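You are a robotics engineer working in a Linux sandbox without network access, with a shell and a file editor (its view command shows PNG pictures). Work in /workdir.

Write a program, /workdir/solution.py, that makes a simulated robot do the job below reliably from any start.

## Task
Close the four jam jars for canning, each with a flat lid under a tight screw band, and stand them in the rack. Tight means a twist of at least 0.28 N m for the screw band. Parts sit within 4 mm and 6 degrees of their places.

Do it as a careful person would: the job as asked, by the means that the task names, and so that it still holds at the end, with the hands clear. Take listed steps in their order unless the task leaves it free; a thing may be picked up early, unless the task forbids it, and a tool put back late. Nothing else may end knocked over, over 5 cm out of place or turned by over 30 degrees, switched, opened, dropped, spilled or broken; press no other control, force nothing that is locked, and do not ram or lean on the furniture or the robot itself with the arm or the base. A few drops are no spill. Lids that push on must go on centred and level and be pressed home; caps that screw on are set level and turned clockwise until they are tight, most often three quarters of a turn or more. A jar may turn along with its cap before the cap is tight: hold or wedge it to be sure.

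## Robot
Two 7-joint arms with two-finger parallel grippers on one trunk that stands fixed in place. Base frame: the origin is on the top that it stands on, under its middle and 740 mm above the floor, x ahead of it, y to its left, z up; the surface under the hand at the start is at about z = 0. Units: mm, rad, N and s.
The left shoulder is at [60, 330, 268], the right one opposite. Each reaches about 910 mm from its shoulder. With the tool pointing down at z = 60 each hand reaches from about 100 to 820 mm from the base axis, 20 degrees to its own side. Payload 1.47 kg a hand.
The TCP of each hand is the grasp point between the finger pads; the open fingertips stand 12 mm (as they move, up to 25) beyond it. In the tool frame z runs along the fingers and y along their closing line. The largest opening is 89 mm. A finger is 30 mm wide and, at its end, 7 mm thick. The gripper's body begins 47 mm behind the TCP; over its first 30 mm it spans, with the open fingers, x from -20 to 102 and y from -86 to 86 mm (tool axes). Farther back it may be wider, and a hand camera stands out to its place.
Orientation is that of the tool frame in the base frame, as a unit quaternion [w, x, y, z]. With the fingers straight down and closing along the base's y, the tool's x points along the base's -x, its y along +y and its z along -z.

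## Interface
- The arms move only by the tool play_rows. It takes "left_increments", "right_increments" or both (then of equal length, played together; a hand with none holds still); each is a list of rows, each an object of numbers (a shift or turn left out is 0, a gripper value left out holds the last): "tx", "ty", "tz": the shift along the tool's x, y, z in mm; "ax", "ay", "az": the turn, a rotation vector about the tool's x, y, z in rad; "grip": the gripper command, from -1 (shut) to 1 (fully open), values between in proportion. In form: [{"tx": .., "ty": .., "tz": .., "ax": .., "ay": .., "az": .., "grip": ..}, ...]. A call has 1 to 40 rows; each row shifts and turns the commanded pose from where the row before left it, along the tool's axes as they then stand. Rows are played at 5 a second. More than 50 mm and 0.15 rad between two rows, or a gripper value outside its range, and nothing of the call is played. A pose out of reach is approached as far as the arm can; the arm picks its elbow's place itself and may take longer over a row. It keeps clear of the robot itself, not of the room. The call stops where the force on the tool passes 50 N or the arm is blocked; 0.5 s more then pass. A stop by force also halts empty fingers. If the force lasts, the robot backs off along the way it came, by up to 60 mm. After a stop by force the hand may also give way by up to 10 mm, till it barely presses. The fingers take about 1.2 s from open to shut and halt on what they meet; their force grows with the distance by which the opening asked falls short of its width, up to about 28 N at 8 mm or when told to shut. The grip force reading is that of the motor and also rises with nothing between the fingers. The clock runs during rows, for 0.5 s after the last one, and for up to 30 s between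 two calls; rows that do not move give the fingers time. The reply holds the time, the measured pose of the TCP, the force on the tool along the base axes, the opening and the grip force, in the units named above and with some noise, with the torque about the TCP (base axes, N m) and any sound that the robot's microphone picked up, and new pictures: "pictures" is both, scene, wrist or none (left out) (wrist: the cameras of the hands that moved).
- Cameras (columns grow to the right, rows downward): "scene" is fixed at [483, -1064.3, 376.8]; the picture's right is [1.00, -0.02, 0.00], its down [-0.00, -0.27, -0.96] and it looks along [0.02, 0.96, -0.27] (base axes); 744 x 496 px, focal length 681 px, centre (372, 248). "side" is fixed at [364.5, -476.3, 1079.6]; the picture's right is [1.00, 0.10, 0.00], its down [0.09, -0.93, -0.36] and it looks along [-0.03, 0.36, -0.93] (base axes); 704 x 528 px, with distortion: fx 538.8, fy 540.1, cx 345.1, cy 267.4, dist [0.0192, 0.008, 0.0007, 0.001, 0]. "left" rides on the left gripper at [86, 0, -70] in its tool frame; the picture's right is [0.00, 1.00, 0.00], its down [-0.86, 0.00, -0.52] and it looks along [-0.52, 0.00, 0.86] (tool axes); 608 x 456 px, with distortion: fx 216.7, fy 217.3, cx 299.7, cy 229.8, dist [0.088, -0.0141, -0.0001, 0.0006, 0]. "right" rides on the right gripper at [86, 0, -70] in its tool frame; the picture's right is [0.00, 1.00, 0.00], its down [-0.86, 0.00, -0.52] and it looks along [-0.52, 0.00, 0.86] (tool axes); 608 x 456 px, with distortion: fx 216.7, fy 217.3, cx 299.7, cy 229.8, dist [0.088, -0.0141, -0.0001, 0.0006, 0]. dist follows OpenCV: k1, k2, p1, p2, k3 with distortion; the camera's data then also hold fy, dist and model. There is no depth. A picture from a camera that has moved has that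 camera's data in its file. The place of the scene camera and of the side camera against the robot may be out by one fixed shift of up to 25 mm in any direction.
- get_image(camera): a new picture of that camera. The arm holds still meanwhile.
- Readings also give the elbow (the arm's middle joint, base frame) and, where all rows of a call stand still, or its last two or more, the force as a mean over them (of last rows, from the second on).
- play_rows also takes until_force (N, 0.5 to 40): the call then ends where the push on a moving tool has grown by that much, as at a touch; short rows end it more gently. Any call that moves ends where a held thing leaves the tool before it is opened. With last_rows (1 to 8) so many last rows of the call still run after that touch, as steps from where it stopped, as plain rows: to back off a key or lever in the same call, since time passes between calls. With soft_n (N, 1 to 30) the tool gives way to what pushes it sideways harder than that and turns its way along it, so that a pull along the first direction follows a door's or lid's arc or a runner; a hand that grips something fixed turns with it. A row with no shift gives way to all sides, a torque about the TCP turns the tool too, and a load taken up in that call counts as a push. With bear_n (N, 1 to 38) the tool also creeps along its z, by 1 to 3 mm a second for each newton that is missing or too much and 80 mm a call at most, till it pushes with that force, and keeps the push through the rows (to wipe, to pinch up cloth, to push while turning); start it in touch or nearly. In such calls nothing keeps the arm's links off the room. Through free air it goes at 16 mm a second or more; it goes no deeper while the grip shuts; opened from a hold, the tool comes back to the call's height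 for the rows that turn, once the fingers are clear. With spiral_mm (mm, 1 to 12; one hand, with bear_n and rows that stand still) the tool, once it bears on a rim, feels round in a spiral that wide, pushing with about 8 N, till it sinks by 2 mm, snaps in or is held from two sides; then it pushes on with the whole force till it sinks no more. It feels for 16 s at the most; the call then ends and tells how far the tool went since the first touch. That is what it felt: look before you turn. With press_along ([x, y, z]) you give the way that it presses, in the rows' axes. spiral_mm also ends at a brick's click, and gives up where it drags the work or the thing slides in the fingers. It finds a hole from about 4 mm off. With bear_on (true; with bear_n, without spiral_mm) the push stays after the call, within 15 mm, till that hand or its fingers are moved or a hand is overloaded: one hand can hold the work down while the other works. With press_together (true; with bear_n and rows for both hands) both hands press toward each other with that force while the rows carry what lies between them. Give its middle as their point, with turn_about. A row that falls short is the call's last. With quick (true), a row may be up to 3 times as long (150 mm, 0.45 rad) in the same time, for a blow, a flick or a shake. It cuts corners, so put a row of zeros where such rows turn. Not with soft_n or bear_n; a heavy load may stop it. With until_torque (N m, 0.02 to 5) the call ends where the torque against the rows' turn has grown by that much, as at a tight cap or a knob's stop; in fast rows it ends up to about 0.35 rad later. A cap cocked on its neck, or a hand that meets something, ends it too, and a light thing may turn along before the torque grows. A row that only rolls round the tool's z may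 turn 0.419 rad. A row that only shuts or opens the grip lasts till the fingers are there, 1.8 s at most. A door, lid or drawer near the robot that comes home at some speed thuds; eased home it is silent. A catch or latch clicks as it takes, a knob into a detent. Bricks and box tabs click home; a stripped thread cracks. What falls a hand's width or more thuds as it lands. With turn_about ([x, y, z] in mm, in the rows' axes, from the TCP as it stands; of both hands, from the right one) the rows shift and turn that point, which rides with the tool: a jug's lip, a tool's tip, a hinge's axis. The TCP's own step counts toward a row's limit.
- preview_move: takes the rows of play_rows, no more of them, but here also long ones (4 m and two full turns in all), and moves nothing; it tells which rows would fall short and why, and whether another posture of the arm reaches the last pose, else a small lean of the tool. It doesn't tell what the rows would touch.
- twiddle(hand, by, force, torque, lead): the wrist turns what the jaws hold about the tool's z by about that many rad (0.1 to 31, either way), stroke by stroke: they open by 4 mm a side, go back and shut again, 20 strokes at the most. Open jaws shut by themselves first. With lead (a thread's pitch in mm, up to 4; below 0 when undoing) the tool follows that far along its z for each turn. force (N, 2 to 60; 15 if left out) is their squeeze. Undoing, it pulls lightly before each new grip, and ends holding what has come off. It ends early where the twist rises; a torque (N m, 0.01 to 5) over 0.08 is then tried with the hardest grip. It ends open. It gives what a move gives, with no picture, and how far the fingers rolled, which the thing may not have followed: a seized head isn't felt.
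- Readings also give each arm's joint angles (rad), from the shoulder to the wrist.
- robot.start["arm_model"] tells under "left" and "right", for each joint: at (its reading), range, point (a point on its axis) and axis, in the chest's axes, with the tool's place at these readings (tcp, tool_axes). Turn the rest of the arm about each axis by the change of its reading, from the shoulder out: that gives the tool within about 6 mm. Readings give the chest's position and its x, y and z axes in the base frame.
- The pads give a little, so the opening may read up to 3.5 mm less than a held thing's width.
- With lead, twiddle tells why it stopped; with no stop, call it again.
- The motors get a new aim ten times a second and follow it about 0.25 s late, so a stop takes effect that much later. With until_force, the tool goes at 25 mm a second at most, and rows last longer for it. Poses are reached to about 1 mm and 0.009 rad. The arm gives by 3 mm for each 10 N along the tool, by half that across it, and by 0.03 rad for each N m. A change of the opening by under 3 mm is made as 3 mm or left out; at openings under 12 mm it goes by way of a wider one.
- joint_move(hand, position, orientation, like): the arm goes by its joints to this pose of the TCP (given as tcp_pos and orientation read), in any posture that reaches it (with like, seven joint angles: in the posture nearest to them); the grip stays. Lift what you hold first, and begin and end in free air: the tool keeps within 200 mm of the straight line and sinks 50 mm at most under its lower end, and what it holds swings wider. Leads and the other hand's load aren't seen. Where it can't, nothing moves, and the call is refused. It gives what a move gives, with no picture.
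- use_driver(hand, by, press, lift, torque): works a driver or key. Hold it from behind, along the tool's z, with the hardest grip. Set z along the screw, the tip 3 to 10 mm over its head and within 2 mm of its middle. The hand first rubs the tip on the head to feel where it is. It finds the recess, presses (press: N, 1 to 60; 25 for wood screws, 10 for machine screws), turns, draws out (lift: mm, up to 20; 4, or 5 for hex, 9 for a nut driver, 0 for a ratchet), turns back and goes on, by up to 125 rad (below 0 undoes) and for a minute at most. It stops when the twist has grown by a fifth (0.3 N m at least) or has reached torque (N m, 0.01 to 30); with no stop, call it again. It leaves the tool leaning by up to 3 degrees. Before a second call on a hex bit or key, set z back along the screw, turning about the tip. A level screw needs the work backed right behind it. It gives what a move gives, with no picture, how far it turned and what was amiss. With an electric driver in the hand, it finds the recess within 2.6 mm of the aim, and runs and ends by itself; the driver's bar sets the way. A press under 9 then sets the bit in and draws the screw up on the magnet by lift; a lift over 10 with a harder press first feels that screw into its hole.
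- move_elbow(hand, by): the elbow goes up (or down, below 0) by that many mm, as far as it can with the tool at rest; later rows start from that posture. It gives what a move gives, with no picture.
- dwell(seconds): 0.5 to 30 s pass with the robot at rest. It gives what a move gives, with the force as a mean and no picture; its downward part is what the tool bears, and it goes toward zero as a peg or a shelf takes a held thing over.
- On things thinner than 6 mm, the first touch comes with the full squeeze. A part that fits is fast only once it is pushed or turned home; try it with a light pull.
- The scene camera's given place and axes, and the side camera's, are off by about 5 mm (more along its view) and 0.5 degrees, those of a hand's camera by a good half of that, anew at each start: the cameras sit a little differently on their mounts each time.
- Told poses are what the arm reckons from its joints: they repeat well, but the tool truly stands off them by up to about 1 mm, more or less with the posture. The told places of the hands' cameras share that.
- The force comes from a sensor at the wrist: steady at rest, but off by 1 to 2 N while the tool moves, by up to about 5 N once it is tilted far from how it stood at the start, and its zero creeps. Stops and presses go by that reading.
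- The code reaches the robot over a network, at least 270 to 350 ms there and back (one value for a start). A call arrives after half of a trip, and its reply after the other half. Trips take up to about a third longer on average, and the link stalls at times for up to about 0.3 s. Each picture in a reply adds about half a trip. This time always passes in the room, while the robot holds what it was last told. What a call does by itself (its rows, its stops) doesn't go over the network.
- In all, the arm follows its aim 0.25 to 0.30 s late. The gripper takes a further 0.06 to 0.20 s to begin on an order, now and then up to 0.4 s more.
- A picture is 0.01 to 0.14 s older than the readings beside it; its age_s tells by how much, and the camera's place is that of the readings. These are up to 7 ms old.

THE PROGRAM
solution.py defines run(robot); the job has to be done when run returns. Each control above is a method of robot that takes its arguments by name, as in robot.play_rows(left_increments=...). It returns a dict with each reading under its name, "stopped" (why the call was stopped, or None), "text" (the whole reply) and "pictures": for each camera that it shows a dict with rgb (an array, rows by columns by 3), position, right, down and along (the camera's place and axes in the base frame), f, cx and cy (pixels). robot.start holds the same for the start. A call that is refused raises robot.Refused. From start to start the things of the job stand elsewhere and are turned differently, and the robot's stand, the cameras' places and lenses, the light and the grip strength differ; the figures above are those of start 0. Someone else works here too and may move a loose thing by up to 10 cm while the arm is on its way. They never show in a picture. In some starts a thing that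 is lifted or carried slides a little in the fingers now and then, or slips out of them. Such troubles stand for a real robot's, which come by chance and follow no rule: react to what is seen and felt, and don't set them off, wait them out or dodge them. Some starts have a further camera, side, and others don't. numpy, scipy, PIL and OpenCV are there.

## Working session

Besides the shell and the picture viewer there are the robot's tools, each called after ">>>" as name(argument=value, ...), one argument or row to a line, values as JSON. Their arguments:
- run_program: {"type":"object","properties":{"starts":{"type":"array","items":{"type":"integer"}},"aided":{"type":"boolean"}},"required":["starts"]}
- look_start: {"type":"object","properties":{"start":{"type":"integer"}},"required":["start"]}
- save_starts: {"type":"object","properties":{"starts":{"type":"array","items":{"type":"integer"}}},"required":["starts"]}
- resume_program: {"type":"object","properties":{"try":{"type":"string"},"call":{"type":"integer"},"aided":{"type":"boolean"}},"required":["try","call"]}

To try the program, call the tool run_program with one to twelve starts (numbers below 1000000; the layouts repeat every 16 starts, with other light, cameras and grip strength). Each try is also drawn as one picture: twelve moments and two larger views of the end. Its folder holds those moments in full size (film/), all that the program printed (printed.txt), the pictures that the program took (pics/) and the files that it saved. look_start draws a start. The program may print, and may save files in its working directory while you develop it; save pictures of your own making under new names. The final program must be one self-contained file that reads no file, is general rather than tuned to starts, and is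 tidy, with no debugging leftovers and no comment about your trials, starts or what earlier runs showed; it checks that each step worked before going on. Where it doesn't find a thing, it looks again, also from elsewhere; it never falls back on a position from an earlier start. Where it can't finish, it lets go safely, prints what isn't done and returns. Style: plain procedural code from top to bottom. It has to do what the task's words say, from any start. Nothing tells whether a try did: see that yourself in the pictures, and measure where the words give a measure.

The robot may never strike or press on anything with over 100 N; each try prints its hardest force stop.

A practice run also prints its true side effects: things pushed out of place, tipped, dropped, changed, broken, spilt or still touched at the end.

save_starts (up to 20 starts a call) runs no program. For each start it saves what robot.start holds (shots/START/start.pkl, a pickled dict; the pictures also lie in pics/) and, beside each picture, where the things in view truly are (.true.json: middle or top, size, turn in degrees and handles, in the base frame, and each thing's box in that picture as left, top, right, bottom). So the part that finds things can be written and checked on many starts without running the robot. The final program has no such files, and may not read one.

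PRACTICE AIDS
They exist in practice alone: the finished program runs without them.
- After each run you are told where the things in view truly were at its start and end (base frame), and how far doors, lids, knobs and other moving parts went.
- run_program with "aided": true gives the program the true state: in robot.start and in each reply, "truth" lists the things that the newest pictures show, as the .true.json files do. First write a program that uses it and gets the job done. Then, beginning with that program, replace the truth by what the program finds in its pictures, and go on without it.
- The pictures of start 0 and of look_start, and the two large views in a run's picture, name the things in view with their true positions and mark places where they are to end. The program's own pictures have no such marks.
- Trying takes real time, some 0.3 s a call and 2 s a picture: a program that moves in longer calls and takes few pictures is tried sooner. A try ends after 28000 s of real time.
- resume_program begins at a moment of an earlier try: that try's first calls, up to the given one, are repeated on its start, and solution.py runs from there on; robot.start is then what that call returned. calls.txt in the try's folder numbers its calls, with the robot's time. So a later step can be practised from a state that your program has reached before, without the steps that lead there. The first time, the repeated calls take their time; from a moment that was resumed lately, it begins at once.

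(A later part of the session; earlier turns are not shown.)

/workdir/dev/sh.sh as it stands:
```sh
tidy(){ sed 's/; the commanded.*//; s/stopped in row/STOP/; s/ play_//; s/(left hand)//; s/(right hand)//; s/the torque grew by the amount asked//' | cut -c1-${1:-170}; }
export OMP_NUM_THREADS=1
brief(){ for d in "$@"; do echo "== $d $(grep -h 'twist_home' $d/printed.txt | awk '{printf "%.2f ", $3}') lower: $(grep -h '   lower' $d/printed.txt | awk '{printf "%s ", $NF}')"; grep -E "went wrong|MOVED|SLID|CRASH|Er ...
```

>>> run_program(
  starts=[54,55,56,57,58,59,60,61,62,63,49,51],
)

```text
start 54: the program ran to its end; ended at 414 s after 366 calls; force stops 0; side effects: jam lid4 is still touched; picture: runs/011_start54/film.png
truly, at the start (base frame, mm): canning rack middle [287.0, 60.0, 27.0], turned 154.0 degrees; strawberry jam jar middle [688.0, 380.0, 38.0], turned -164.0 degrees; flat lid middle [522.0, 242.0, 22.0], turned -135.0 degrees; strawberry jam jar middle [196.0, -115.0, 38.0], turned -2.0 degrees; flat lid middle [112.0, -168.0, 22.0], turned -135.0 degrees; strawberry jam jar middle [372.0, 257.0, 38.0], turned -102.0 degrees; flat lid middle [454.0, 310.0, 22.0], turned -135.0 degrees; strawberry jam jar middle [-95.0, -195.0, 38.0], turned -146.0 degrees; flat lid middle [44.0, -100.0, 22.0], turned -135.0 degrees; screw band middle [595.0, 144.0, 7.0], turned -54.0 degrees; screw band middle [236.0, -306.0, 7.0], turned 157.0 degrees; screw band middle [484.0, 407.0, 7.0], turned 69.0 degrees; screw band middle [145.0, -229.0, 7.0], turned -4.0 degrees; leaflet middle [548.0, -164.0, 133.0], turned -137.0 degrees
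truly, at the end (base frame, mm): canning rack middle [287.0, 60.0, 27.0], turned 154.0 degrees; strawberry jam jar middle [688.0, 380.0, 38.0], turned -164.0 degrees; flat lid middle [522.0, 242.0, 22.0], turned -135.0 degrees; strawberry jam jar middle [196.0, -115.0, 38.0], turned -2.0 degrees; flat lid middle [112.0, -168.0, 22.0], turned -135.0 degrees; strawberry jam jar middle [372.0, 257.0, 38.0], turned -102.0 degrees; flat lid middle [454.0, 310.0, 22.0], turned -135.0 degrees; strawberry jam jar middle [-95.0, -195.0, 38.0], turned -146.0 degrees; flat lid middle [336.0, 268.0, 235.0], turned 127.0 degrees; screw band middle [595.0, 144.0, 7.0], turned -54.0 degrees; screw band middle [236.0, -306.0, 7.0], turned 157.0 degrees; screw band middle [484.0, 407.0, 7.0], turned 69.0 degrees; screw band middle [145.0, -229.0, 7.0], turned -4.0 degrees

start 55: the program ran to its end; ended at 939 s after 411 calls; force stops 0; side effects: none; picture: runs/011_start55/film.png
truly, at the start (base frame, mm): canning rack middle [353.0, -150.0, 27.0], turned -34.0 degrees; strawberry jam jar middle [236.0, 136.0, 38.0], turned 122.0 degrees; flat lid middle [182.0, 27.0, 22.0], turned -45.0 degrees; strawberry jam jar middle [572.0, -272.0, 38.0], turned -25.0 degrees; flat lid middle [592.0, -383.0, 22.0], turned -45.0 degrees; strawberry jam jar middle [279.0, -339.0, 38.0], turned 25.0 degrees; flat lid middle [115.0, -41.0, 22.0], turned -45.0 degrees; strawberry jam jar middle [449.0, -362.0, 38.0], turned 173.0 degrees; flat lid middle [525.0, -451.0, 22.0], turned -45.0 degrees; screw band middle [95.0, 180.0, 7.0], turned 36.0 degrees; screw band middle [674.0, -422.0, 7.0], turned 104.0 degrees; screw band middle [147.0, -247.0, 7.0], turned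 -151.0 degrees; screw band middle [678.0, -562.0, 7.0], turned -150.0 degrees; leaflet middle [667.0, -54.0, 133.0], turned -46.0 degrees
truly, at the end (base frame, mm): canning rack middle [353.0, -150.0, 27.0], turned -34.0 degrees; strawberry jam jar middle [342.0, -87.0, 46.0], turned -164.0 degrees; flat lid middle [290.0, -162.0, 84.0], turned 172.0 degrees; strawberry jam jar middle [290.0, -163.0, 46.0], turned -160.0 degrees; flat lid middle [416.0, -139.0, 84.0], turned -168.0 degrees; strawberry jam jar middle [416.0, -138.0, 46.0], turned -87.0 degrees; flat lid middle [342.0, -87.0, 84.0], turned 75.0 degrees; strawberry jam jar middle [366.0, -212.0, 46.0], turned 174.0 degrees; flat lid middle [366.0, -212.0, 84.0], turned -60.0 degrees; screw band middle [290.0, -163.0, 81.0], turned 12.0 degrees; screw band middle [366.0, -212.0, 81.0], turned -118.0 degrees; screw band middle [342.0, -87.0, 81.0], turned 154.0 degrees; screw band middle [416.0, -138.0, 81.0], turned -109.0 degrees; leaflet middle [667.0, -54.0, 133.0], turned -46.0 degrees

start 56: the program ran to its end; ended at 917 s after 388 calls; force stops 0; side effects: none; picture: runs/011_start56/film.png
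truly, at the start (base frame, mm): canning rack middle [417.0, -111.0, 27.0], turned -47.0 degrees; strawberry jam jar middle [285.0, 82.0, 38.0], turned -131.0 degrees; flat lid middle [182.0, 98.0, 22.0], turned -45.0 degrees; strawberry jam jar middle [433.0, -352.0, 38.0], turned 37.0 degrees; flat lid middle [592.0, -313.0, 22.0], turned -45.0 degrees; strawberry jam jar middle [186.0, -186.0, 38.0], turned 147.0 degrees; flat lid middle [115.0, 30.0, 22.0], turned -45.0 degrees; strawberry jam jar middle [284.0, -278.0, 38.0], turned 162.0 degrees; flat lid middle [525.0, -381.0, 22.0], turned -45.0 degrees; screw band middle [102.0, 183.0, 7.0], turned 82.0 degrees; screw band middle [724.0, -319.0, 7.0], turned -175.0 degrees; screw band middle [150.0, -72.0, 7.0], turned -163.0 degrees; screw band middle [596.0, -455.0, 7.0], turned 119.0 degrees; leaflet middle [635.0, -12.0, 133.0], turned -48.0 degrees
truly, at the end (base frame, mm): canning rack middle [417.0, -111.0, 27.0], turned -47.0 degrees; strawberry jam jar middle [420.0, -48.0, 46.0], turned 87.0 degrees; flat lid middle [420.0, -49.0, 84.0], turned 174.0 degrees; strawberry jam jar middle [481.0, -113.0, 46.0], turned 0.0 degrees; flat lid middle [482.0, -113.0, 84.0], turned -116.0 degrees; strawberry jam jar middle [415.0, -174.0, 46.0], turned -39.0 degrees; flat lid middle [354.0, -109.0, 84.0], turned 175.0 degrees; strawberry jam jar middle [353.0, -108.0, 46.0], turned 118.0 degrees; flat lid middle [415.0, -175.0, 84.0], turned -110.0 degrees; screw band middle [353.0, -108.0, 81.0], turned 60.0 degrees; screw band middle [481.0, -113.0, 81.0], turned -39.0 degrees; screw band middle [420.0, -48.0, 81.0], turned -153.0 degrees; screw band middle [415.0, -174.0, 81.0], turned -148.0 degrees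; leaflet middle [635.0, -12.0, 133.0], turned -48.0 degrees

start 57: the program ran to its end; ended at 919 s after 381 calls; force stops 0; side effects: none; picture: runs/011_start57/film.png
truly, at the start (base frame, mm): canning rack middle [449.0, 193.0, 27.0], turned 43.0 degrees; strawberry jam jar middle [325.0, 315.0, 38.0], turned -94.0 degrees; flat lid middle [628.0, 348.0, 22.0], turned -135.0 degrees; strawberry jam jar middle [376.0, -12.0, 38.0], turned 27.0 degrees; flat lid middle [218.0, -62.0, 22.0], turned -135.0 degrees; strawberry jam jar middle [413.0, 519.0, 38.0], turned -180.0 degrees; flat lid middle [560.0, 416.0, 22.0], turned -135.0 degrees; strawberry jam jar middle [266.0, 11.0, 38.0], turned 121.0 degrees; flat lid middle [150.0, 6.0, 22.0], turned -135.0 degrees; screw band middle [699.0, 299.0, 7.0], turned -119.0 degrees; screw band middle [223.0, 115.0, 7.0], turned 164.0 degrees; screw band middle [562.0, 517.0, 7.0], turned 177.0 degrees; screw band middle [82.0, -120.0, 7.0], turned 96.0 degrees; leaflet middle [646.0, -42.0, 133.0], turned -127.0 degrees
truly, at the end (base frame, mm): canning rack middle [449.0, 193.0, 27.0], turned 43.0 degrees; strawberry jam jar middle [452.0, 258.0, 46.0], turned 163.0 degrees; flat lid middle [513.0, 191.0, 84.0], turned 112.0 degrees; strawberry jam jar middle [386.0, 196.0, 46.0], turned -139.0 degrees; flat lid middle [447.0, 129.0, 84.0], turned 110.0 degrees; strawberry jam jar middle [513.0, 191.0, 46.0], turned 13.0 degrees; flat lid middle [452.0, 257.0, 84.0], turned 109.0 degrees; strawberry jam jar middle [447.0, 129.0, 46.0], turned -33.0 degrees; flat lid middle [386.0, 196.0, 84.0], turned 57.0 degrees; screw band middle [513.0, 191.0, 81.0], turned -105.0 degrees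; screw band middle [447.0, 129.0, 81.0], turned 122.0 degrees; screw band middle [452.0, 258.0, 81.0], turned -132.0 degrees; screw band middle [386.0, 196.0, 81.0], turned 121.0 degrees; leaflet middle [646.0, -42.0, 133.0], turned -127.0 degrees

start 58: the program ran to its end; ended at 859 s after 364 calls; force stops 0; side effects: none; picture: runs/011_start58/film.png
truly, at the start (base frame, mm): canning rack middle [370.0, 127.0, 27.0], turned 134.0 degrees; strawberry jam jar middle [434.0, 284.0, 38.0], turned 117.0 degrees; flat lid middle [593.0, 383.0, 22.0], turned -135.0 degrees; strawberry jam jar middle [310.0, -41.0, 38.0], turned -24.0 degrees; flat lid middle [182.0, -27.0, 22.0], turned -135.0 degrees; strawberry jam jar middle [511.0, 223.0, 38.0], turned -126.0 degrees; flat lid middle [525.0, 451.0, 22.0], turned -135.0 degrees; strawberry jam jar middle [308.0, 307.0, 38.0], turned -69.0 degrees; flat lid middle [115.0, 41.0, 22.0], turned -135.0 degrees; screw band middle [439.0, 514.0, 7.0], turned 146.0 degrees; screw band middle [215.0, -250.0, 7.0], turned -156.0 degrees; screw band middle [632.0, 482.0, 7.0], turned 17.0 degrees; screw band middle [23.0, -165.0, 7.0], turned -15.0 degrees; leaflet middle [579.0, -16.0, 133.0], turned -130.0 degrees
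truly, at the end (base frame, mm): canning rack middle [370.0, 127.0, 27.0], turned 134.0 degrees; strawberry jam jar middle [371.0, 190.0, 46.0], turned 25.0 degrees; flat lid middle [434.0, 126.0, 84.0], turned -154.0 degrees; strawberry jam jar middle [369.0, 63.0, 46.0], turned -90.0 degrees; flat lid middle [307.0, 128.0, 84.0], turned -95.0 degrees; strawberry jam jar middle [434.0, 126.0, 46.0], turned -125.0 degrees; flat lid middle [371.0, 190.0, 84.0], turned 139.0 degrees; strawberry jam jar middle [306.0, 128.0, 46.0], turned -127.0 degrees; flat lid middle [370.0, 62.0, 84.0], turned 85.0 degrees; screw band middle [371.0, 190.0, 81.0], turned -175.0 degrees; screw band middle [306.0, 128.0, 81.0], turned -63.0 degrees; screw band middle [434.0, 126.0, 81.0], turned 84.0 degrees; screw band middle [369.0, 63.0, 81.0], turned 19.0 degrees; leaflet middle [579.0, -16.0, 133.0], turned -130.0 degrees

start 59: the program ran to its end; ended at 1132 s after 680 calls; force stops 0; side effects: jam band1 is still touched; picture: runs/011_start59/film.png
truly, at the start (base frame, mm): canning rack middle [392.0, -122.0, 27.0], turned 129.0 degrees; strawberry jam jar middle [261.0, -253.0, 38.0], turned -137.0 degrees; flat lid middle [182.0, 98.0, 22.0], turned -45.0 degrees; strawberry jam jar middle [607.0, -175.0, 38.0], turned 47.0 degrees; flat lid middle [592.0, -313.0, 22.0], turned -45.0 degrees; strawberry jam jar middle [59.0, 86.0, 38.0], turned -137.0 degrees; flat lid middle [115.0, 30.0, 22.0], turned -45.0 degrees; strawberry jam jar middle [712.0, -250.0, 38.0], turned -60.0 degrees; flat lid middle [525.0, -381.0, 22.0], turned -45.0 degrees; screw band middle [4.0, 154.0, 7.0], turned -49.0 degrees; screw band middle [709.0, -399.0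, 7.0], turned 14.0 degrees; screw band middle [143.0, -175.0, 7.0], turned -56.0 degrees; screw band middle [601.0, -528.0, 7.0], turned -58.0 degrees; leaflet middle [540.0, 144.0, 133.0], turned -40.0 degrees
truly, at the end (base frame, mm): canning rack middle [392.0, -122.0, 27.0], turned 129.0 degrees; strawberry jam jar middle [328.0, -116.0, 46.0], turned 70.0 degrees; flat lid middle [712.0, -251.0, 76.0], turned -32.0 degrees; strawberry jam jar middle [456.0, -129.0, 46.0], turned 180.0 degrees; flat lid middle [456.0, -129.0, 84.0], turned 100.0 degrees; strawberry jam jar middle [385.0, -187.0, 46.0], turned 87.0 degrees; flat lid middle [329.0, -116.0, 84.0], turned 69.0 degrees; strawberry jam jar middle [712.0, -250.0, 38.0], turned -60.0 degrees; flat lid middle [386.0, -187.0, 84.0], turned 172.0 degrees; screw band middle [145.0, -39.0, 234.0], turned -8.0 degrees; screw band middle [456.0, -129.0, 81.0], turned -42.0 degrees; screw band middle [328.0, -116.0, 81.0], turned 107.0 degrees; screw band middle [385.0, -187.0, 81.0], turned -24.0 degrees

start 60: the program ran to its end; ended at 857 s after 381 calls; force stops 0; side effects: none; picture: runs/011_start60/film.png
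truly, at the start (base frame, mm): canning rack middle [295.0, 284.0, 27.0], turned -154.0 degrees; strawberry jam jar middle [506.0, 247.0, 38.0], turned 57.0 degrees; flat lid middle [592.0, 313.0, 22.0], turned -135.0 degrees; strawberry jam jar middle [393.0, 115.0, 38.0], turned -60.0 degrees; flat lid middle [182.0, -98.0, 22.0], turned -135.0 degrees; strawberry jam jar middle [608.0, 490.0, 38.0], turned 60.0 degrees; flat lid middle [525.0, 381.0, 22.0], turned -135.0 degrees; strawberry jam jar middle [236.0, 64.0, 38.0], turned -34.0 degrees; flat lid middle [115.0, -30.0, 22.0], turned -135.0 degrees; screw band middle [436.0, 438.0, 7.0], turned -117.0 degrees; screw band middle [292.0, -180.0, 7.0], turned 90.0 degrees; screw band middle [726.0, 394.0, 7.0], turned 79.0 degrees; screw band middle [110.0, 199.0, 7.0], turned 141.0 degrees; leaflet middle [569.0, -34.0, 133.0], turned -144.0 degrees
truly, at the end (base frame, mm): canning rack middle [295.0, 284.0, 27.0], turned -154.0 degrees; strawberry jam jar middle [317.0, 346.0, 46.0], turned -50.0 degrees; flat lid middle [356.0, 264.0, 84.0], turned 107.0 degrees; strawberry jam jar middle [234.0, 306.0, 46.0], turned -89.0 degrees; flat lid middle [275.0, 224.0, 84.0], turned 29.0 degrees; strawberry jam jar middle [356.0, 264.0, 46.0], turned -105.0 degrees; flat lid middle [317.0, 345.0, 84.0], turned 128.0 degrees; strawberry jam jar middle [275.0, 224.0, 46.0], turned 128.0 degrees; flat lid middle [234.0, 305.0, 84.0], turned -142.0 degrees; screw band middle [275.0, 224.0, 81.0], turned 31.0 degrees; screw band middle [356.0, 264.0, 81.0], turned 166.0 degrees; screw band middle [317.0, 346.0, 81.0], turned 83.0 degrees; screw band middle [234.0, 306.0, 81.0], turned -93.0 degrees; leaflet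 middle [569.0, -34.0, 133.0], turned -144.0 degrees

start 61: the program did not end by itself; ended at 98 s after 50 calls; force stops 0; side effects: none; picture: runs/011_start61/film.png
truly, at the start (base frame, mm): canning rack middle [392.0, 66.0, 27.0], turned 51.0 degrees; strawberry jam jar middle [500.0, 211.0, 38.0], turned -63.0 degrees; flat lid middle [592.0, 313.0, 22.0], turned -135.0 degrees; strawberry jam jar middle [235.0, -36.0, 38.0], turned -55.0 degrees; flat lid middle [182.0, -98.0, 22.0], turned -135.0 degrees; strawberry jam jar middle [399.0, 324.0, 38.0], turned -69.0 degrees; flat lid middle [525.0, 381.0, 22.0], turned -135.0 degrees; strawberry jam jar middle [141.0, 212.0, 38.0], turned 177.0 degrees; flat lid middle [115.0, -30.0, 22.0], turned -135.0 degrees; screw band middle [682.0, 256.0, 7.0], turned 173.0 degrees; screw band middle [211.0, -237.0, 7.0], turned 87.0 degrees; screw band middle [582.0, 550.0, 7.0], turned 126.0 degrees; screw band middle [21.0, -124.0, 7.0], turned -134.0 degrees; leaflet middle [582.0, -73.0, 133.0], turned -143.0 degrees
truly, at the end (base frame, mm): canning rack middle [392.0, 66.0, 27.0], turned 51.0 degrees; strawberry jam jar middle [500.0, 211.0, 38.0], turned -63.0 degrees; flat lid middle [592.0, 313.0, 22.0], turned -135.0 degrees; strawberry jam jar middle [235.0, -36.0, 38.0], turned -55.0 degrees; flat lid middle [182.0, -98.0, 22.0], turned -135.0 degrees; strawberry jam jar middle [399.0, 324.0, 38.0], turned -69.0 degrees; flat lid middle [525.0, 381.0, 22.0], turned -135.0 degrees; strawberry jam jar middle [141.0, 212.0, 38.0], turned 177.0 degrees; flat lid middle [115.0, -30.0, 22.0], turned -135.0 degrees; screw band middle [682.0, 256.0, 7.0], turned 173.0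 degrees; screw band middle [211.0, -237.0, 7.0], turned 87.0 degrees; screw band middle [582.0, 550.0, 7.0], turned 126.0 degrees; screw band middle [21.0, -124.0, 7.0], turned -134.0 degrees
2, 0.3, 0.3] Tz=0.02 w=88.8  
  [22] picture p008 left
  [23] l joint t=39.1 p=[229.7, 139.8, 329.8] yaw=-174 F=[0.2, -0.3, 0.2] Tz=0.01 w=88.8  
  [24] picture p009 left
CALIBRATE left (real 52)
  [25] l joint t=43.4 p=[385.5, 68.9, 150.0] yaw=-174 F=[-0.4, 0.0, 0.2] Tz=0.02 w=88.8  
  [26] picture p010 left
  [27] l joint t=46.8 p=[385.3, 68.1, 149.8] yaw=-85 F=[0.4, -0.4, 0.3] Tz=0.02 w=88.8  
  [28] picture p011 left
  [29] l joint t=50.3 p=[385.5, 68.2, 150.3] yaw=7 F=[0.1, -0.3, 0.6] Tz=0.0 w=88.8  {'QERR': [-0.14, -0.0, 0.14, 0.0, 0.02, 0.0, -0.01]}
  [30] picture p012 left
  [31] l joint t=53.7 p=[385.6, 68.1, 150.0] yaw=96 F=[0.2, -0.2, 0.4] Tz=0.0 w=88.8  {'QERR': [-0.21, 0.0, 0.21, -0.0, 0.02, 0.0, -0.02]}
  [32] picture p013 left
   -> calibrate (4, {'left': array([-0.4, -1.6, -8.7, -0. ,  0. ,  0. ])})
CALIBRATE right (real 73)
  [33] l joint t=58.3 p=[235.1, 477.8, 420.3] yaw=40 F=[0.0, -0.3, 0.3] Tz=0.01 w=88.8  
  [34] r joint t=60.1 p=[143.3, -433.8, 469.9] yaw=-69 F=[0.0, 0.2, 0.2] Tz=0.0 w=88.8  
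  [35] r joint t=62.7 p=[340.4, -329.7, 400.2] yaw=68 F=[-0.2, 0.1, 0.3] Tz=0.01 w=88.8  
  [36] r joint t=65.2 p=[392.1, 67.0, 149.7] yaw=-175 F=[0.3, 0.3, 0.3] Tz=0.01 w=88.8  
  [37] picture p014 right
  [38] r joint t=68.6 p=[392.5, 66.3, 150.2] yaw=96 F=[-0.1, 0.2, 0.3] Tz=0.01 w=88.8  
  [39] picture p015 right
  [40] r joint t=72.1 p=[392.6, 66.6, 149.4] yaw=4 F=[0.1, 0.4, 0.5] Tz=0.0 w=88.8  
  [41] picture p016 right
  [42] r joint t=75.6 p=[392.4, 66.3, 149.8] yaw=-85 F=[-0.3, 0.3, 0.4] Tz=0.0 w=88.8  
  [43] picture p017 right
   -> calibrate (4, {'left': array([-0.4, -1.6, -8.7, -0. ,  0. ,  0. ]), 'right': array([ 1.2, -0.3,  9.6, -0. ,  0. ,  0. ])})
   STOCK missing 0 jar[143, 210, 76] jar[401, 324, 76] jar[236, -33, 76] jar[497, 213, 76] lid[116, -30, 25] lid[524, 381, 25] lid[182, -99, 25] lid[590, 312, 25] band[581, 549, 14] band[209, -237, 14] band[680, 255, 14] band[20, -123, 14] rack [392.3  65.8   0.9]
TAKE left jar[143. 210.  76.] -0.4 (real 110)
  [44] l play_ grip0.71 t=86.4 p=[235.5, 477.7, 420.0] yaw=40 F=[0.08, -0.26, 0.28] Tz=0.0 w=76.1  
  [45] r joint t=89.1 p=[339.4, -330.8, 400.3] yaw=-67 F=[-0.5, 0.4, 0.6] Tz=0.01 w=88.8  
  [46] r joint t=91.5 p=[143.1, -434.8, 469.5] yaw=-68 F=[0.3, 0.1, 0.6] Tz=0.0 w=88.8  
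  [47] r joint t=92.9 p=[143.3, -544.7, 419.9] yaw=-69 F=[-0.3, 0.3, 0.5] Tz=0.01 w=88.8  
  [48] l joint t=96.0 p=[145.4, 206.6, 200.0] yaw=-55 F=[0.5, 0.2, 0.3] Tz=0.01 w=76.1  
  [50] picture p018 left

start 62: the program ran to its end; ended at 909 s after 441 calls; force stops 0; side effects: none; picture: runs/011_start62/film.png
truly, at the start (base frame, mm): canning rack middle [388.0, 76.0, 27.0], turned -135.0 degrees; strawberry jam jar middle [527.0, 231.0, 38.0], turned 78.0 degrees; flat lid middle [593.0, 313.0, 22.0], turned -135.0 degrees; strawberry jam jar middle [146.0, 66.0, 38.0], turned -155.0 degrees; flat lid middle [182.0, -98.0, 22.0], turned -135.0 degrees; strawberry jam jar middle [575.0, 465.0, 38.0], turned -91.0 degrees; flat lid middle [525.0, 380.0, 22.0], turned -135.0 degrees; strawberry jam jar middle [254.0, 218.0, 38.0], turned -118.0 degrees; flat lid middle [115.0, -30.0, 22.0], turned -135.0 degrees; screw band middle [795.0, 344.0, 7.0], turned 95.0 degrees; screw band middle [285.0, -82.0, 7.0], turned 142.0 degrees; screw band middle [316.0, 319.0, 7.0], turned -51.0 degrees; screw band middle [-4.0, -199.0, 7.0], turned -134.0 degrees; leaflet middle [646.0, 18.0, 133.0], turned -130.0 degrees
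truly, at the end (base frame, mm): canning rack middle [388.0, 76.0, 27.0], turned -135.0 degrees; strawberry jam jar middle [451.0, 76.0, 46.0], turned -65.0 degrees; flat lid middle [451.0, 76.0, 84.0], turned 44.0 degrees; strawberry jam jar middle [325.0, 76.0, 46.0], turned -12.0 degrees; flat lid middle [325.0, 77.0, 84.0], turned 24.0 degrees; strawberry jam jar middle [389.0, 140.0, 46.0], turned 3.0 degrees; flat lid middle [388.0, 141.0, 84.0], turned -47.0 degrees; strawberry jam jar middle [388.0, 11.0, 46.0], turned 123.0 degrees; flat lid middle [388.0, 11.0, 84.0], turned -177.0 degrees; screw band middle [325.0, 76.0, 81.0], turned -45.0 degrees; screw band middle [389.0, 140.0, 81.0], turned 142.0 degrees; screw band middle [451.0, 76.0, 81.0], turned -110.0 degrees; screw band middle [388.0, 11.0, 81.0], turned 53.0 degrees; leaflet middle [646.0, 18.0, 133.0], turned -130.0 degrees

start 63: the program ran to its end; ended at 933 s after 398 calls; force stops 0; side effects: none; picture: runs/011_start63/film.png
truly, at the start (base frame, mm): canning rack middle [378.0, 71.0, 27.0], turned -77.0 degrees; strawberry jam jar middle [544.0, -77.0, 38.0], turned 126.0 degrees; flat lid middle [690.0, -48.0, 22.0], turned 180.0 degrees; strawberry jam jar middle [179.0, -133.0, 38.0], turned -169.0 degrees; flat lid middle [110.0, -48.0, 22.0], turned 180.0 degrees; strawberry jam jar middle [568.0, 141.0, 38.0], turned -157.0 degrees; flat lid middle [690.0, 48.0, 22.0], turned 180.0 degrees; strawberry jam jar middle [356.0, -159.0, 38.0], turned 102.0 degrees; flat lid middle [110.0, 48.0, 22.0], turned 180.0 degrees; screw band middle [804.0, -53.0, 7.0], turned 9.0 degrees; screw band middle [-11.0, -119.0, 7.0], turned -21.0 degrees; screw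 band middle [772.0, 152.0, 7.0], turned -146.0 degrees; screw band middle [59.0, 148.0, 7.0], turned -162.0 degrees; leaflet middle [396.0, -326.0, 133.0], turned 179.0 degrees
truly, at the end (base frame, mm): canning rack middle [378.0, 71.0, 27.0], turned -77.0 degrees; strawberry jam jar middle [325.0, 105.0, 46.0], turned 26.0 degrees; flat lid middle [325.0, 105.0, 84.0], turned 69.0 degrees; strawberry jam jar middle [412.0, 126.0, 46.0], turned 115.0 degrees; flat lid middle [433.0, 37.0, 84.0], turned 103.0 degrees; strawberry jam jar middle [345.0, 17.0, 46.0], turned 69.0 degrees; flat lid middle [412.0, 125.0, 84.0], turned 108.0 degrees; strawberry jam jar middle [433.0, 38.0, 46.0], turned 2.0 degrees; flat lid middle [345.0, 16.0, 84.0], turned 20.0 degrees; screw band middle [345.0, 17.0, 81.0], turned 0.0 degrees; screw band middle [412.0, 126.0, 81.0], turned 90.0 degrees; screw band middle [433.0, 38.0, 81.0], turned -162.0 degrees; screw band middle [325.0, 105.0, 81.0], turned -16.0 degrees; leaflet middle [396.0, -326.0, 133.0], turned 179.0 degrees

start 49: the program ran to its end; ended at 938 s after 391 calls; force stops 0; side effects: none; picture: runs/011_start49/film.png
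truly, at the start (base frame, mm): canning rack middle [398.0, 79.0, 27.0], turned -179.0 degrees; strawberry jam jar middle [226.0, -135.0, 38.0], turned 156.0 degrees; flat lid middle [110.0, 48.0, 22.0], turned 0.0 degrees; strawberry jam jar middle [611.0, 171.0, 38.0], turned -77.0 degrees; flat lid middle [690.0, 48.0, 22.0], turned 0.0 degrees; strawberry jam jar middle [354.0, -151.0, 38.0], turned 11.0 degrees; flat lid middle [110.0, -48.0, 22.0], turned 0.0 degrees; strawberry jam jar middle [590.0, -85.0, 38.0], turned 78.0 degrees; flat lid middle [690.0, -48.0, 22.0], turned 0.0 degrees; screw band middle [-2.0, 206.0, 7.0], turned -167.0 degrees; screw band middle [839.0, 34.0, 7.0], turned 169.0 degrees; screw band middle [221.0, -19.0, 7.0], turned 56.0 degrees; screw band middle [800.0, -108.0, 7.0], turned -1.0 degrees; leaflet middle [418.0, 340.0, 133.0], turned 2.0 degrees
truly, at the end (base frame, mm): canning rack middle [398.0, 79.0, 27.0], turned -179.0 degrees; strawberry jam jar middle [353.0, 35.0, 46.0], turned 132.0 degrees; flat lid middle [443.0, 35.0, 84.0], turned -63.0 degrees; strawberry jam jar middle [443.0, 125.0, 46.0], turned -169.0 degrees; flat lid middle [443.0, 125.0, 84.0], turned -30.0 degrees; strawberry jam jar middle [352.0, 123.0, 46.0], turned 160.0 degrees; flat lid middle [353.0, 35.0, 84.0], turned -27.0 degrees; strawberry jam jar middle [443.0, 36.0, 46.0], turned 63.0 degrees; flat lid middle [352.0, 123.0, 84.0], turned 101.0 degrees; screw band middle [353.0, 35.0, 81.0], turned 104.0 degrees; screw band middle [352.0, 123.0, 81.0], turned 69.0 degrees; screw band middle [443.0, 125.0, 81.0], turned -155.0 degrees; screw band middle [443.0, 36.0, 81.0], turned 115.0 degrees; leaflet middle [418.0, 340.0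, 133.0], turned 2.0 degrees

start 51: the program did not end by itself; ended at 76 s after 41 calls; force stops 0; side effects: none; picture: runs/011_start51/film.png
truly, at the start (base frame, mm): canning rack middle [380.0, -202.0, 27.0], turned 47.0 degrees; strawberry jam jar middle [217.0, 112.0, 38.0], turned 47.0 degrees; flat lid middle [182.0, 27.0, 22.0], turned -45.0 degrees; strawberry jam jar middle [301.0, -372.0, 38.0], turned 166.0 degrees; flat lid middle [593.0, -383.0, 22.0], turned -45.0 degrees; strawberry jam jar middle [-57.0, -145.0, 38.0], turned -137.0 degrees; flat lid middle [115.0, -41.0, 22.0], turned -45.0 degrees; strawberry jam jar middle [483.0, -346.0, 38.0], turned 15.0 degrees; flat lid middle [525.0, -451.0, 22.0], turned -45.0 degrees; screw band middle [71.0, 176.0, 7.0], turned -52.0 degrees; screw band middle [464.0, -521.0, 7.0], turned 45.0 degrees; screw band middle [141.0, -219.0, 7.0], turned -74.0 degrees; screw band middle [613.0, -527.0, 7.0], turned 174.0 degrees; leaflet middle [524.0, 41.0, 133.0], turned -48.0 degrees
truly, at the end (base frame, mm): canning rack middle [380.0, -202.0, 27.0], turned 47.0 degrees; strawberry jam jar middle [217.0, 112.0, 38.0], turned 47.0 degrees; flat lid middle [182.0, 27.0, 22.0], turned -45.0 degrees; strawberry jam jar middle [301.0, -372.0, 38.0], turned 166.0 degrees; flat lid middle [593.0, -383.0, 22.0], turned -45.0 degrees; strawberry jam jar middle [-57.0, -145.0, 38.0], turned -137.0 degrees; flat lid middle [115.0, -41.0, 22.0], turned -45.0 degrees; strawberry jam jar middle [483.0, -346.0, 38.0], turned 15.0 degrees; flat lid middle [525.0, -451.0, 22.0], turned -45.0 degrees; screw band middle [71.0, 176.0, 7.0], turned -52.0 degrees; screw band middle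 [464.0, -521.0, 7.0], turned 45.0 degrees; screw band middle [141.0, -219.0, 7.0], turned -74.0 degrees; screw band middle [613.0, -527.0, 7.0], turned 174.0 degrees; leaflet middle [524.0, 41.0, 133.0], turned -48.0 degrees
picture p003 left
  [11] r play_ x2 t=14.9 p=[410.7, -491.6, 360.3] yaw=-154 F=[0.2, 0.1, -0.1] Tz=0.0 w=88.9  
  [12] picture p004 right
  [13] r play_ x8 t=18.1 p=[410.9, -491.7, 359.8] yaw=-33 F=[0.0, -0.1, -0.3] Tz=-0.01 w=88.9  
  [14] picture p005 right
  [15] r play_ x8 t=21.2 p=[410.6, -491.9, 360.0] yaw=93 F=[0.1, 0.0, -0.1] Tz=0.0 w=88.9  
  [16] picture p006 right
   -> learn_room (6, {})
SURVEY 6 (real 35)
  [17] r joint t=27.5 p=[235.4, -477.9, 419.8] yaw=-40 F=[0.3, 0.0, -0.1] Tz=0.0 w=88.9  
  [18] l joint t=30.0 p=[230.1, 140.2, 329.4] yaw=78 F=[0.0, -0.3, 0.1] Tz=0.01 w=88.9  
  [19] picture p007 left
  [20] l joint t=34.1 p=[230.2, 139.9, 330.0] yaw=-48 F=[-0.1, -0.2, -0.1] Tz=0.0 w=88.9  
  [21] picture p008 left
  [22] l joint t=38.4 p=[230.2, 139.9, 329.8] yaw=-174 F=[-0.2, -0.1, 0.1] Tz=0.0 w=88.9  
  [23] picture p009 left
CALIBRATE left (real 60)
  [24] l joint t=43.6 p=[378.4, -193.3, 149.8] yaw=167 F=[-0.1, -0.3, 0.0] Tz=0.0 w=88.9  
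  [25] picture p010 left
  [26] l joint t=47.2 p=[378.1, -192.9, 150.0] yaw=-105 F=[0.1, -0.1, 0.0] Tz=0.01 w=88.9  
  [27] picture p011 left
  [28] l joint t=50.8 p=[378.3, -193.4, 149.6] yaw=-13 F=[0.1, -0.1, 0.0] Tz=0.01 w=88.9  
  [29] picture p012 left
  [30] l joint t=54.4 p=[377.8, -193.3, 149.6] yaw=76 F=[-0.1, -0.2, -0.2] Tz=0.0 w=88.9  
  [31] picture p013 left
   -> calibrate (4, {'left': array([-1.8, -1.4, -2.9, -0. , -0. , -0. ])})
CALIBRATE right (real 83)
  [32] l joint t=57.0 p=[377.9, -83.0, 279.7] yaw=76 F=[0.2, -0.3, 0.2] Tz=-0.01 w=88.9  
  [33] l joint t=60.7 p=[290.1, 330.2, 420.2] yaw=0 F=[0.1, -0.4, 0.1] Tz=-0.01 w=88.9  
  [34] r joint t=64.5 p=[379.6, -202.8, 149.8] yaw=-113 F=[0.1, 0.2, 0.2] Tz=-0.01 w=88.9  
  [35] picture p014 right
  [36] r joint t=68.0 p=[380.1, -202.9, 149.8] yaw=-24 F=[0.0, 0.1, 0.2] Tz=-0.01 w=88.9  
  [37] picture p015 right
  [38] r joint t=71.5 p=[380.1, -202.7, 149.5] yaw=67 F=[0.3, 0.1, -0.1] Tz=-0.01 w=88.9  
  [39] picture p016 right
  [40] r joint t=75.0 p=[379.9, -202.9, 149.8] yaw=156 F=[0.1, 0.3, -0.1] Tz=-0.01 w=88.9  
  [41] picture p017 right
   -> calibrate (4, {'left': array([-1.8, -1.4, -2.9, -0. , -0. , -0. ]), 'right': array([-1. , -2.6,  5. , -0. ,  0. , -0. ])})
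   STOCK missing 0 jar[218, 111, 76] jar[302, -375, 76] jar[482, -348, 76] jar[-49, -147, 76] lid[116, -42, 25] lid[182, 27, 25] lid[524, -450, 25] lid[593, -384, 25] band[71, 174, 14] band[464, -522, 14] band[614, -525, 14] band[143, -219, 14] rack [ 380.1 -202.9    0.8]
```

```bash
cd /workdir && source dev/sh.sh; N=10 W=150 brief runs/011_*; grep -h "END real" runs/011*/printed.txt; free -m; cat /sys/fs/cgroup/memory.max /sys/fs/cgroup/memory.peak /sys/fs/cgroup/memory.events 2>/dev/null; df -h /workdir /tmp; nproc; tail -c 300 runs/011_start61/printed.txt; dmesg 2>/dev/null | tail -5
```

```text
== runs/011_start49 0.59 0.57 0.58 0.47  lower: 1.0 0.7 -0.2 -0.3 -0.1 -0.3 0.4 2.1 0.3 0.7 0.4 1.2 -0.2 0.3 0.3 
      1    SLID [-0.6 -0.7  2.3] by [-0.3 -0.7 -6. ] lean -0.009 []
      1   [318] joint_move l REFUSED it found no way there; nothing moved [ 344. -103.  135.] [0.99, 0.09, -0.0, 2.53, -0.0, -0.08, 0.0]
      1    SLID [-3.5 -3.5 14.2] by [-0.4 -3.5 -0.3] lean 0.600 []
      1 All four jars are closed tight and stand in the rack.
== runs/011_start51  lower: 
== runs/011_start54  lower: 
      1    MOVED jar [ -88. -204.   76.] [ -95.1 -195.7   76. ] []
      1 A step went wrong: the jar is not where it was
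      1   [80] joint_move r REFUSED it found no way there; nothing moved [387. 199. 196.] [1.03, 0.26, -0.11, 2.06, -1.41, 0.08, -1.21]
      1   [82] joint_move r REFUSED it found no way there; nothing moved [335. 347. 187.] [1.13, 0.59, 0.01, 1.61, -1.82, 0.15, -1.39]
      1   [84] joint_move r REFUSED it found no way there; nothing moved [527. 265. 331.] [0.69, 0.47, 0.24, 1.54, -1.14, 0.26, 0.45]
      1   [85] joint_move r REFUSED it found no way there; nothing moved [324. 154. 185.] [0.94, 0.37, 0.07, 1.67, 0.17, 1.19, 1.06]
      1   [86] joint_move r REFUSED it found no way there; nothing moved [418. 252. 135.] [1.14, 0.79, -0.1, 1.2, -0.13, 1.09, -1.89]
      1   [87] joint_move r REFUSED it found no way there; nothing moved [418. 142. 185.] [1.09, 0.38, -0.12, 1.7, -0.16, 0.97, -1.96]
      1   [88] joint_move r REFUSED it found no way there; nothing moved [415. 275. 135.] [1.12, 0.79, -0.07, 1.21, -0.09, 0.99, -2.38]
      1   [89] joint_move r REFUSED it found no way there; nothing moved [305. 275. 185.] [1.29, 0.56, -0.07, 1.43, -0.13, 1.02, -2.21]
== runs/011_start55 0.50 0.50 0.56 0.55  lower: 1.9 -2.5 0.6 2.2 0.4 0.8 0.1 0.3 0.3 0.7 -0.2 0.0 3.3 -0.5 0.7 
      1    SLID [-0.6  0.5  4.1] by [-0.9  0.3 -3.4] lean -0.001 []
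      1 A step went wrong: the lid lies off centre
      1   [325] joint_move r REFUSED it found no way there; nothing moved [327.  30. 135.] [0.94, -0.11, -0.0, 2.78, -0.0, -0.13, -0.0]
      1 All four jars are closed tight and stand in the rack.
== runs/011_start56 0.62 0.63 0.59 0.69  lower: 0.3 1.8 0.2 1.6 0.8 0.4 0.9 2.0 0.4 1.2 2.3 0.1 -0.1 0.8 
      1    MOVED jar [ 428. -345.   76.] [ 433.5 -352.1   76. ] []
      1 All four jars are closed tight and stand in the rack.
== runs/011_start57 0.61 0.48 0.40 0.59  lower: 1.9 -0.3 0.3 -0.2 1.3 1.1 1.6 0.3 0.7 1.8 0.7 0.0 1.7 
      1   [113] joint_move r REFUSED it found no way there; nothing moved [ 208. -253.  597.] [0.87, -0.9, 0.03, 1.69, -0.3, 1.95, -0.47]
      1 All four jars are closed tight and stand in the rack.
== runs/011_start58 0.51 0.47 0.49 0.53  lower: 0.9 0.6 1.4 1.9 0.3 -0.1 2.4 0.9 0.5 1.1 -0.0 0.6 0.7 
      1   [82] joint_move r REFUSED it found no way there; nothing moved [361. 117. 204.] [1.23, 0.86, 0.27, 1.32, -1.2, 2.06, -0.77]
      1   [84] joint_move r REFUSED it found no way there; nothing moved [361. 117. 204.] [1.23, 0.86, 0.27, 1.32, -1.2, 2.06, -0.77]
      1   [165] joint_move r REFUSED it found no way there; nothing moved [351. 105. 204.] [1.62, 0.64, -0.22, 1.68, -1.05, 1.69, -0.79]
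      1   [167] joint_move r REFUSED it found no way there; nothing moved [351. 105. 204.] [1.62, 0.64, -0.22, 1.68, -1.05, 1.69, -0.79]
      1   [241] joint_move r REFUSED it found no way there; nothing moved [351. 105. 204.] [1.62, 0.64, -0.22, 1.68, -1.05, 1.69, -0.79]
      1   [243] joint_move r REFUSED it found no way there; nothing moved [351. 105. 204.] [1.62, 0.64, -0.22, 1.68, -1.05, 1.69, -0.79]
      1 All four jars are closed tight and stand in the rack.
== runs/011_start59 0.54 0.49 0.48  lower: 0.3 0.5 0.3 1.0 0.8 0.4 0.0 -0.2 0.5 0.7 0.7 0.2 
      1 A step went wrong: the lid slipped in the right hand
      1 A step went wrong: the right hand fell short
      1    SLID [-2.9 -1.  17.2] by [-3.1 -1.  -0. ] lean 0.000 []
      1   [407] joint_move l REFUSED it found no way there; nothing moved [232. -29. 211.] [0.99, -0.56, 0.07, 2.87, -0.91, 0.15, 0.48]
      1   [408] joint_move l REFUSED it found no way there; nothing moved [252. 100. 135.] [0.88, -0.63, -0.0, 2.94, -0.0, 0.63, -0.0]
      1   [409] joint_move l REFUSED it found no way there; nothing moved [233.  68. 135.] [1.16, -0.49, -0.11, 2.82, -0.32, 0.71, 1.15]
      1   [410] joint_move l REFUSED it found no way there; nothing moved [343.  68. 185.] [1.1, -0.35, -0.29, 2.55, -0.32, 0.79, 0.87]
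      1   [411] joint_move l REFUSED it found no way there; nothing moved [237.  80. 135.] [0.95, -0.56, 0.07, 2.89, -0.13, 0.66, 0.72]
      1   [412] joint_move l REFUSED it found no way there; nothing moved [347.  80. 185.] [0.86, -0.38, -0.11, 2.6, -0.16, 0.74, 0.47]
      1   [413] joint_move l REFUSED it found no way there; nothing moved [283.   8. 135.] [1.03, -0.0, -0.01, 2.31, -0.13, 1.01, 2.64]
== runs/011_start60 0.42 0.54 0.49 0.46  lower: 2.9 -0.1 1.7 2.5 0.5 1.8 2.7 1.0 -0.1 2.3 0.8 0.0 -0.2 
      1 A step went wrong: the fingers missed the band
      1    MOVED band [437.3 438.4  14.5] [504.2 468.5  14.5] []
      1 All four jars are closed tight and stand in the rack.
== runs/011_start61  lower: 
== runs/011_start62 0.53 0.42 0.51 0.44  lower: 0.1 -0.2 -0.1 2.2 -0.0 0.6 0.1 0.4 0.2 0.6 0.1 0.3 0.1 0.6 
      1    SLID [-3.8  1.5  9.2] by [-3.8  1.5  0.7] lean -0.005 []
      1 All four jars are closed tight and stand in the rack.
== runs/011_start63 0.53 0.50 0.48 0.53  lower: 0.3 0.3 0.2 0.1 -0.1 0.2 0.3 -0.2 -0.5 0.0 -0.3 -0.0 -0.3 0.9 0.7 
      1 All four jars are closed tight and stand in the rack.
END real 2358
END real 964
END real 2529
END real 2313
END real 2406
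END real 2242
END real 2753
END real 2339
END real 2362
END real 2463
               total        used        free      shared  buff/cache   available
Mem:            3984         348        3643          13         217        3636
Swap:              0           0           0
Filesystem      Size  Used Avail Use% Mounted on
/dev/vda        252G  3.9G   78G   5% /
/dev/vda        252G  3.9G   78G   5% /
1
8.8  
  [46] r joint t=91.5 p=[143.1, -434.8, 469.5] yaw=-68 F=[0.3, 0.1, 0.6] Tz=0.0 w=88.8  
  [47] r joint t=92.9 p=[143.3, -544.7, 419.9] yaw=-69 F=[-0.3, 0.3, 0.5] Tz=0.01 w=88.8  
  [48] l joint t=96.0 p=[145.4, 206.6, 200.0] yaw=-55 F=[0.5, 0.2, 0.3] Tz=0.01 w=76.1  
  [50] picture p018 left
```

```bash
cd /workdir && source dev/sh.sh && grep -B9 -A22 "went wrong: the lid slipped" runs/011_start59/printed.txt | tidy 200 | grep -v picture; echo ......; grep -B7 "went wrong: the right hand fell" runs/011_start59/printed.txt | tidy 220; echo .....; grep -B12 "\[407\]" runs/011_start59/printed.txt | tidy 200; echo ....;  grep -B9 -A8 "went wrong: the fingers missed" runs/011_start60/printed.txt | tidy 200
```

```text
   pin lid [182.4  97.8  25. ] by [ 0.4 -1.2  0. ] []
  [249] r x2 force6 t=599.6 p=[182.6, 97.8, 77.4] yaw=74 F=[0.2, -0.1, -0.1] Tz=0.0 w=69.9  
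  [250] r x9 force6 t=602.5 p=[182.8, 97.5, 42.0] yaw=74 F=[0.3, 0.2, 0.2] Tz=0.0 w=69.9  
  [251] r grip0.12 t=604.1 p=[182.9, 97.6, 42.4] yaw=74 F=[0.32, 0.11, 0.31] Tz=0.0 w=52.8  
  [252] r x5 t=606.3 p=[182.9, 97.5, 135.1] yaw=74 F=[0.2, 0.0, -0.2] Tz=-0.01 w=52.8  
PUT_LID right jar[ 707. -249.   76.] (real 1591)
  [253] r joint t=608.4 p=[450.8, 28.2, 142.0] yaw=42 F=[-5.4, 3.8, 1.9] Tz=0.04 w=49.5 stopped : the held thing left the tool
TROUBLE in put_lid the lid slipped in the right hand
A step went wrong: the lid slipped in the right hand
MAKE_SAFE (real 1595)
  [254] r grip0.12 t=609.6 p=[464.5, 13.2, 142.6] yaw=40 F=[-0.01, 0.09, -0.16] Tz=0.0 w=49.5  
NOTE_DROPPED right (real 1596)
  [255] r grip0.71 t=611.4 p=[464.4, 13.2, 142.6] yaw=40 F=[0.02, -0.19, -0.26] Tz=0.0 w=75.6  
  [256] r x6 t=613.6 p=[464.2, 12.7, 200.8] yaw=40 F=[0.1, -0.1, -0.3] Tz=-0.01 w=75.6  
TROUBLE in make_safe the right hand fell short
A step went wrong: the right hand fell short
MAKE_SAFE (real 1600)
SURVEY 0 (real 1600)
  [257] r joint t=616.4 p=[235.4, -477.5, 420.3] yaw=-40 F=[-0.1, 0.3, 0.2] Tz=0.0 w=75.6  
  [258] l joint t=618.5 p=[99.1, 446.2, 470.0] yaw=80 F=[0.9, -1.3, 0.1] Tz=0.0 w=88.5  
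  [259] l joint t=622.1 p=[255.0, 129.0, 400.3] yaw=-44 F=[1.0, -1.3, 0.2] Tz=-0.01 w=88.5  
  [260] l joint t=625.9 p=[464.6, 12.5, 250.2] yaw=88 F=[1.0, -1.6, 0.5] Tz=0.01 w=88.5  
  [262] l joint t=630.3 p=[464.8, 13.0, 249.8] yaw=-38 F=[1.1, -1.3, 0.3] Tz=0.01 w=88.5  
  [264] l joint t=634.8 p=[464.5, 12.7, 250.2] yaw=-164 F=[0.7, -1.2, 0.5] Tz=0.01 w=88.5  
   STOCK missing 0 lid[512, 3, 5] rack [ 391.7 -121.2    2.3]
TAKE right lid[116.  30.  25.] 0.0 (real 1625)
  [266] r grip0.57 t=638.2 p=[235.5, -478.2, 420.4] yaw=-40 F=[0.16, 0.08, -0.05] Tz=0.0 w=69.6  
  [267] l joint t=640.9 p=[317.7, 221.9, 400.0] yaw=-86 F=[0.9, -1.4, 0.6] Tz=0.01 w=88.5  
......
A step went wrong: the lid slipped in the right hand
MAKE_SAFE (real 1595)
  [254] r grip0.12 t=609.6 p=[464.5, 13.2, 142.6] yaw=40 F=[-0.01, 0.09, -0.16] Tz=0.0 w=49.5  
NOTE_DROPPED right (real 1596)
  [255] r grip0.71 t=611.4 p=[464.4, 13.2, 142.6] yaw=40 F=[0.02, -0.19, -0.26] Tz=0.0 w=75.6  
  [256] r x6 t=613.6 p=[464.2, 12.7, 200.8] yaw=40 F=[0.1, -0.1, -0.3] Tz=-0.01 w=75.6  
TROUBLE in make_safe the right hand fell short
A step went wrong: the right hand fell short
.....
  [396] l joint t=939.4 p=[400.7, 40.2, 723.4] yaw=125 F=[0.5, -1.3, 0.9] Tz=0.01 w=75.6  
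  [397] l joint t=941.5 p=[267.1, -115.4, 348.9] yaw=-138 F=[0.9, -1.6, 0.5] Tz=-0.08 w=75.6  
  [398] l joint t=944.7 p=[69.7, 39.9, 161.1] yaw=-148 F=[0.9, -1.3, 1.1] Tz=-0.07 w=75.6  
  [399] l joint t=946.4 p=[7.3, 157.2, 134.8] yaw=-163 F=[1.0, -1.3, 1.0] Tz=-0.04 w=75.6  {'QERR': [-0.08, -0.01, 0.05, 0.01, 0.04, -0.01, -0.05]}
  [401] picture p053 left
   pin band [  4.8 154.   14.5] by [-0.2 -2.   0. ] []
  [402] l x3 force6 t=951.8 p=[7.1, 154.3, 60.2] yaw=-163 F=[0.8, -1.4, 1.0] Tz=-0.04 w=75.6  
  [403] l x9 force6 t=954.6 p=[7.2, 154.7, 25.4] yaw=-163 F=[0.9, -1.3, 1.2] Tz=-0.05 w=75.6  
  [404] l grip-1.00 t=957.0 p=[7.1, 154.6, 25.7] yaw=-163 F=[0.9, -1.35, 1.36] Tz=-0.05 w=60.3  
  [405] l x6 t=959.3 p=[7.9, 154.2, 135.6] yaw=-163 F=[0.9, -1.2, 0.9] Tz=-0.05 w=60.3  
SET_ASIDE left (real 2319)
  [406] l joint t=961.8 p=[141.9, -25.0, 245.7] yaw=-147 F=[0.9, -1.0, 0.7] Tz=-0.09 w=60.3  
  [407] joint_move l REFUSED it found no way there; nothing moved [232. -29. 211.] [0.99, -0.56, 0.07, 2.87, -0.91, 0.15, 0.48]
....
TAKE left band[437.  441.   14.5] 0.0 (real 406)
  [66] l grip0.71 t=144.0 p=[506.6, 247.4, 156.2] yaw=-52 F=[0.1, -0.3, -0.45] Tz=0.0 w=75.7  
  [67] l joint t=145.8 p=[436.5, 441.6, 135.1] yaw=3 F=[0.2, -0.4, -0.2] Tz=-0.01 w=75.7  
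  [69] picture p021 left
   pin band [437.3 438.4  14.5] by [ 0.3 -2.6  0. ] []
  [70] l x3 force6 t=150.9 p=[437.4, 438.1, 57.7] yaw=3 F=[0.3, 0.0, 0.1] Tz=0.0 w=75.7  
  [71] l x9 force6 t=153.7 p=[437.3, 438.4, 22.7] yaw=3 F=[-0.1, -0.1, -0.4] Tz=0.0 w=75.7  
  [72] l grip-1.00 t=156.1 p=[437.9, 438.0, 24.8] yaw=3 F=[-0.51, -0.54, 2.87] Tz=-0.01 w=0.0  
TROUBLE in take the fingers missed the band
A step went wrong: the fingers missed the band
MAKE_SAFE (real 422)
  [73] l grip0.71 t=158.6 p=[437.7, 438.0, 24.7] yaw=3 F=[0.06, -0.27, 0.29] Tz=-0.01 w=75.7  
  [74] l x18 t=163.1 p=[437.5, 438.1, 197.3] yaw=3 F=[0.0, 0.1, -0.7] Tz=-0.01 w=75.7  
SURVEY 0 (real 430)
TAKE left band[725.  393.   14.5] 0.0 (real 431)
  [75] l joint t=166.7 p=[724.8, 392.7, 134.6] yaw=5 F=[0.2, -0.3, -0.6] Tz=0.0 w=75.7  
  [77] picture p022 left
   pin band [727.3 393.9  14.5] by [2.3 0.9 0. ] []
```

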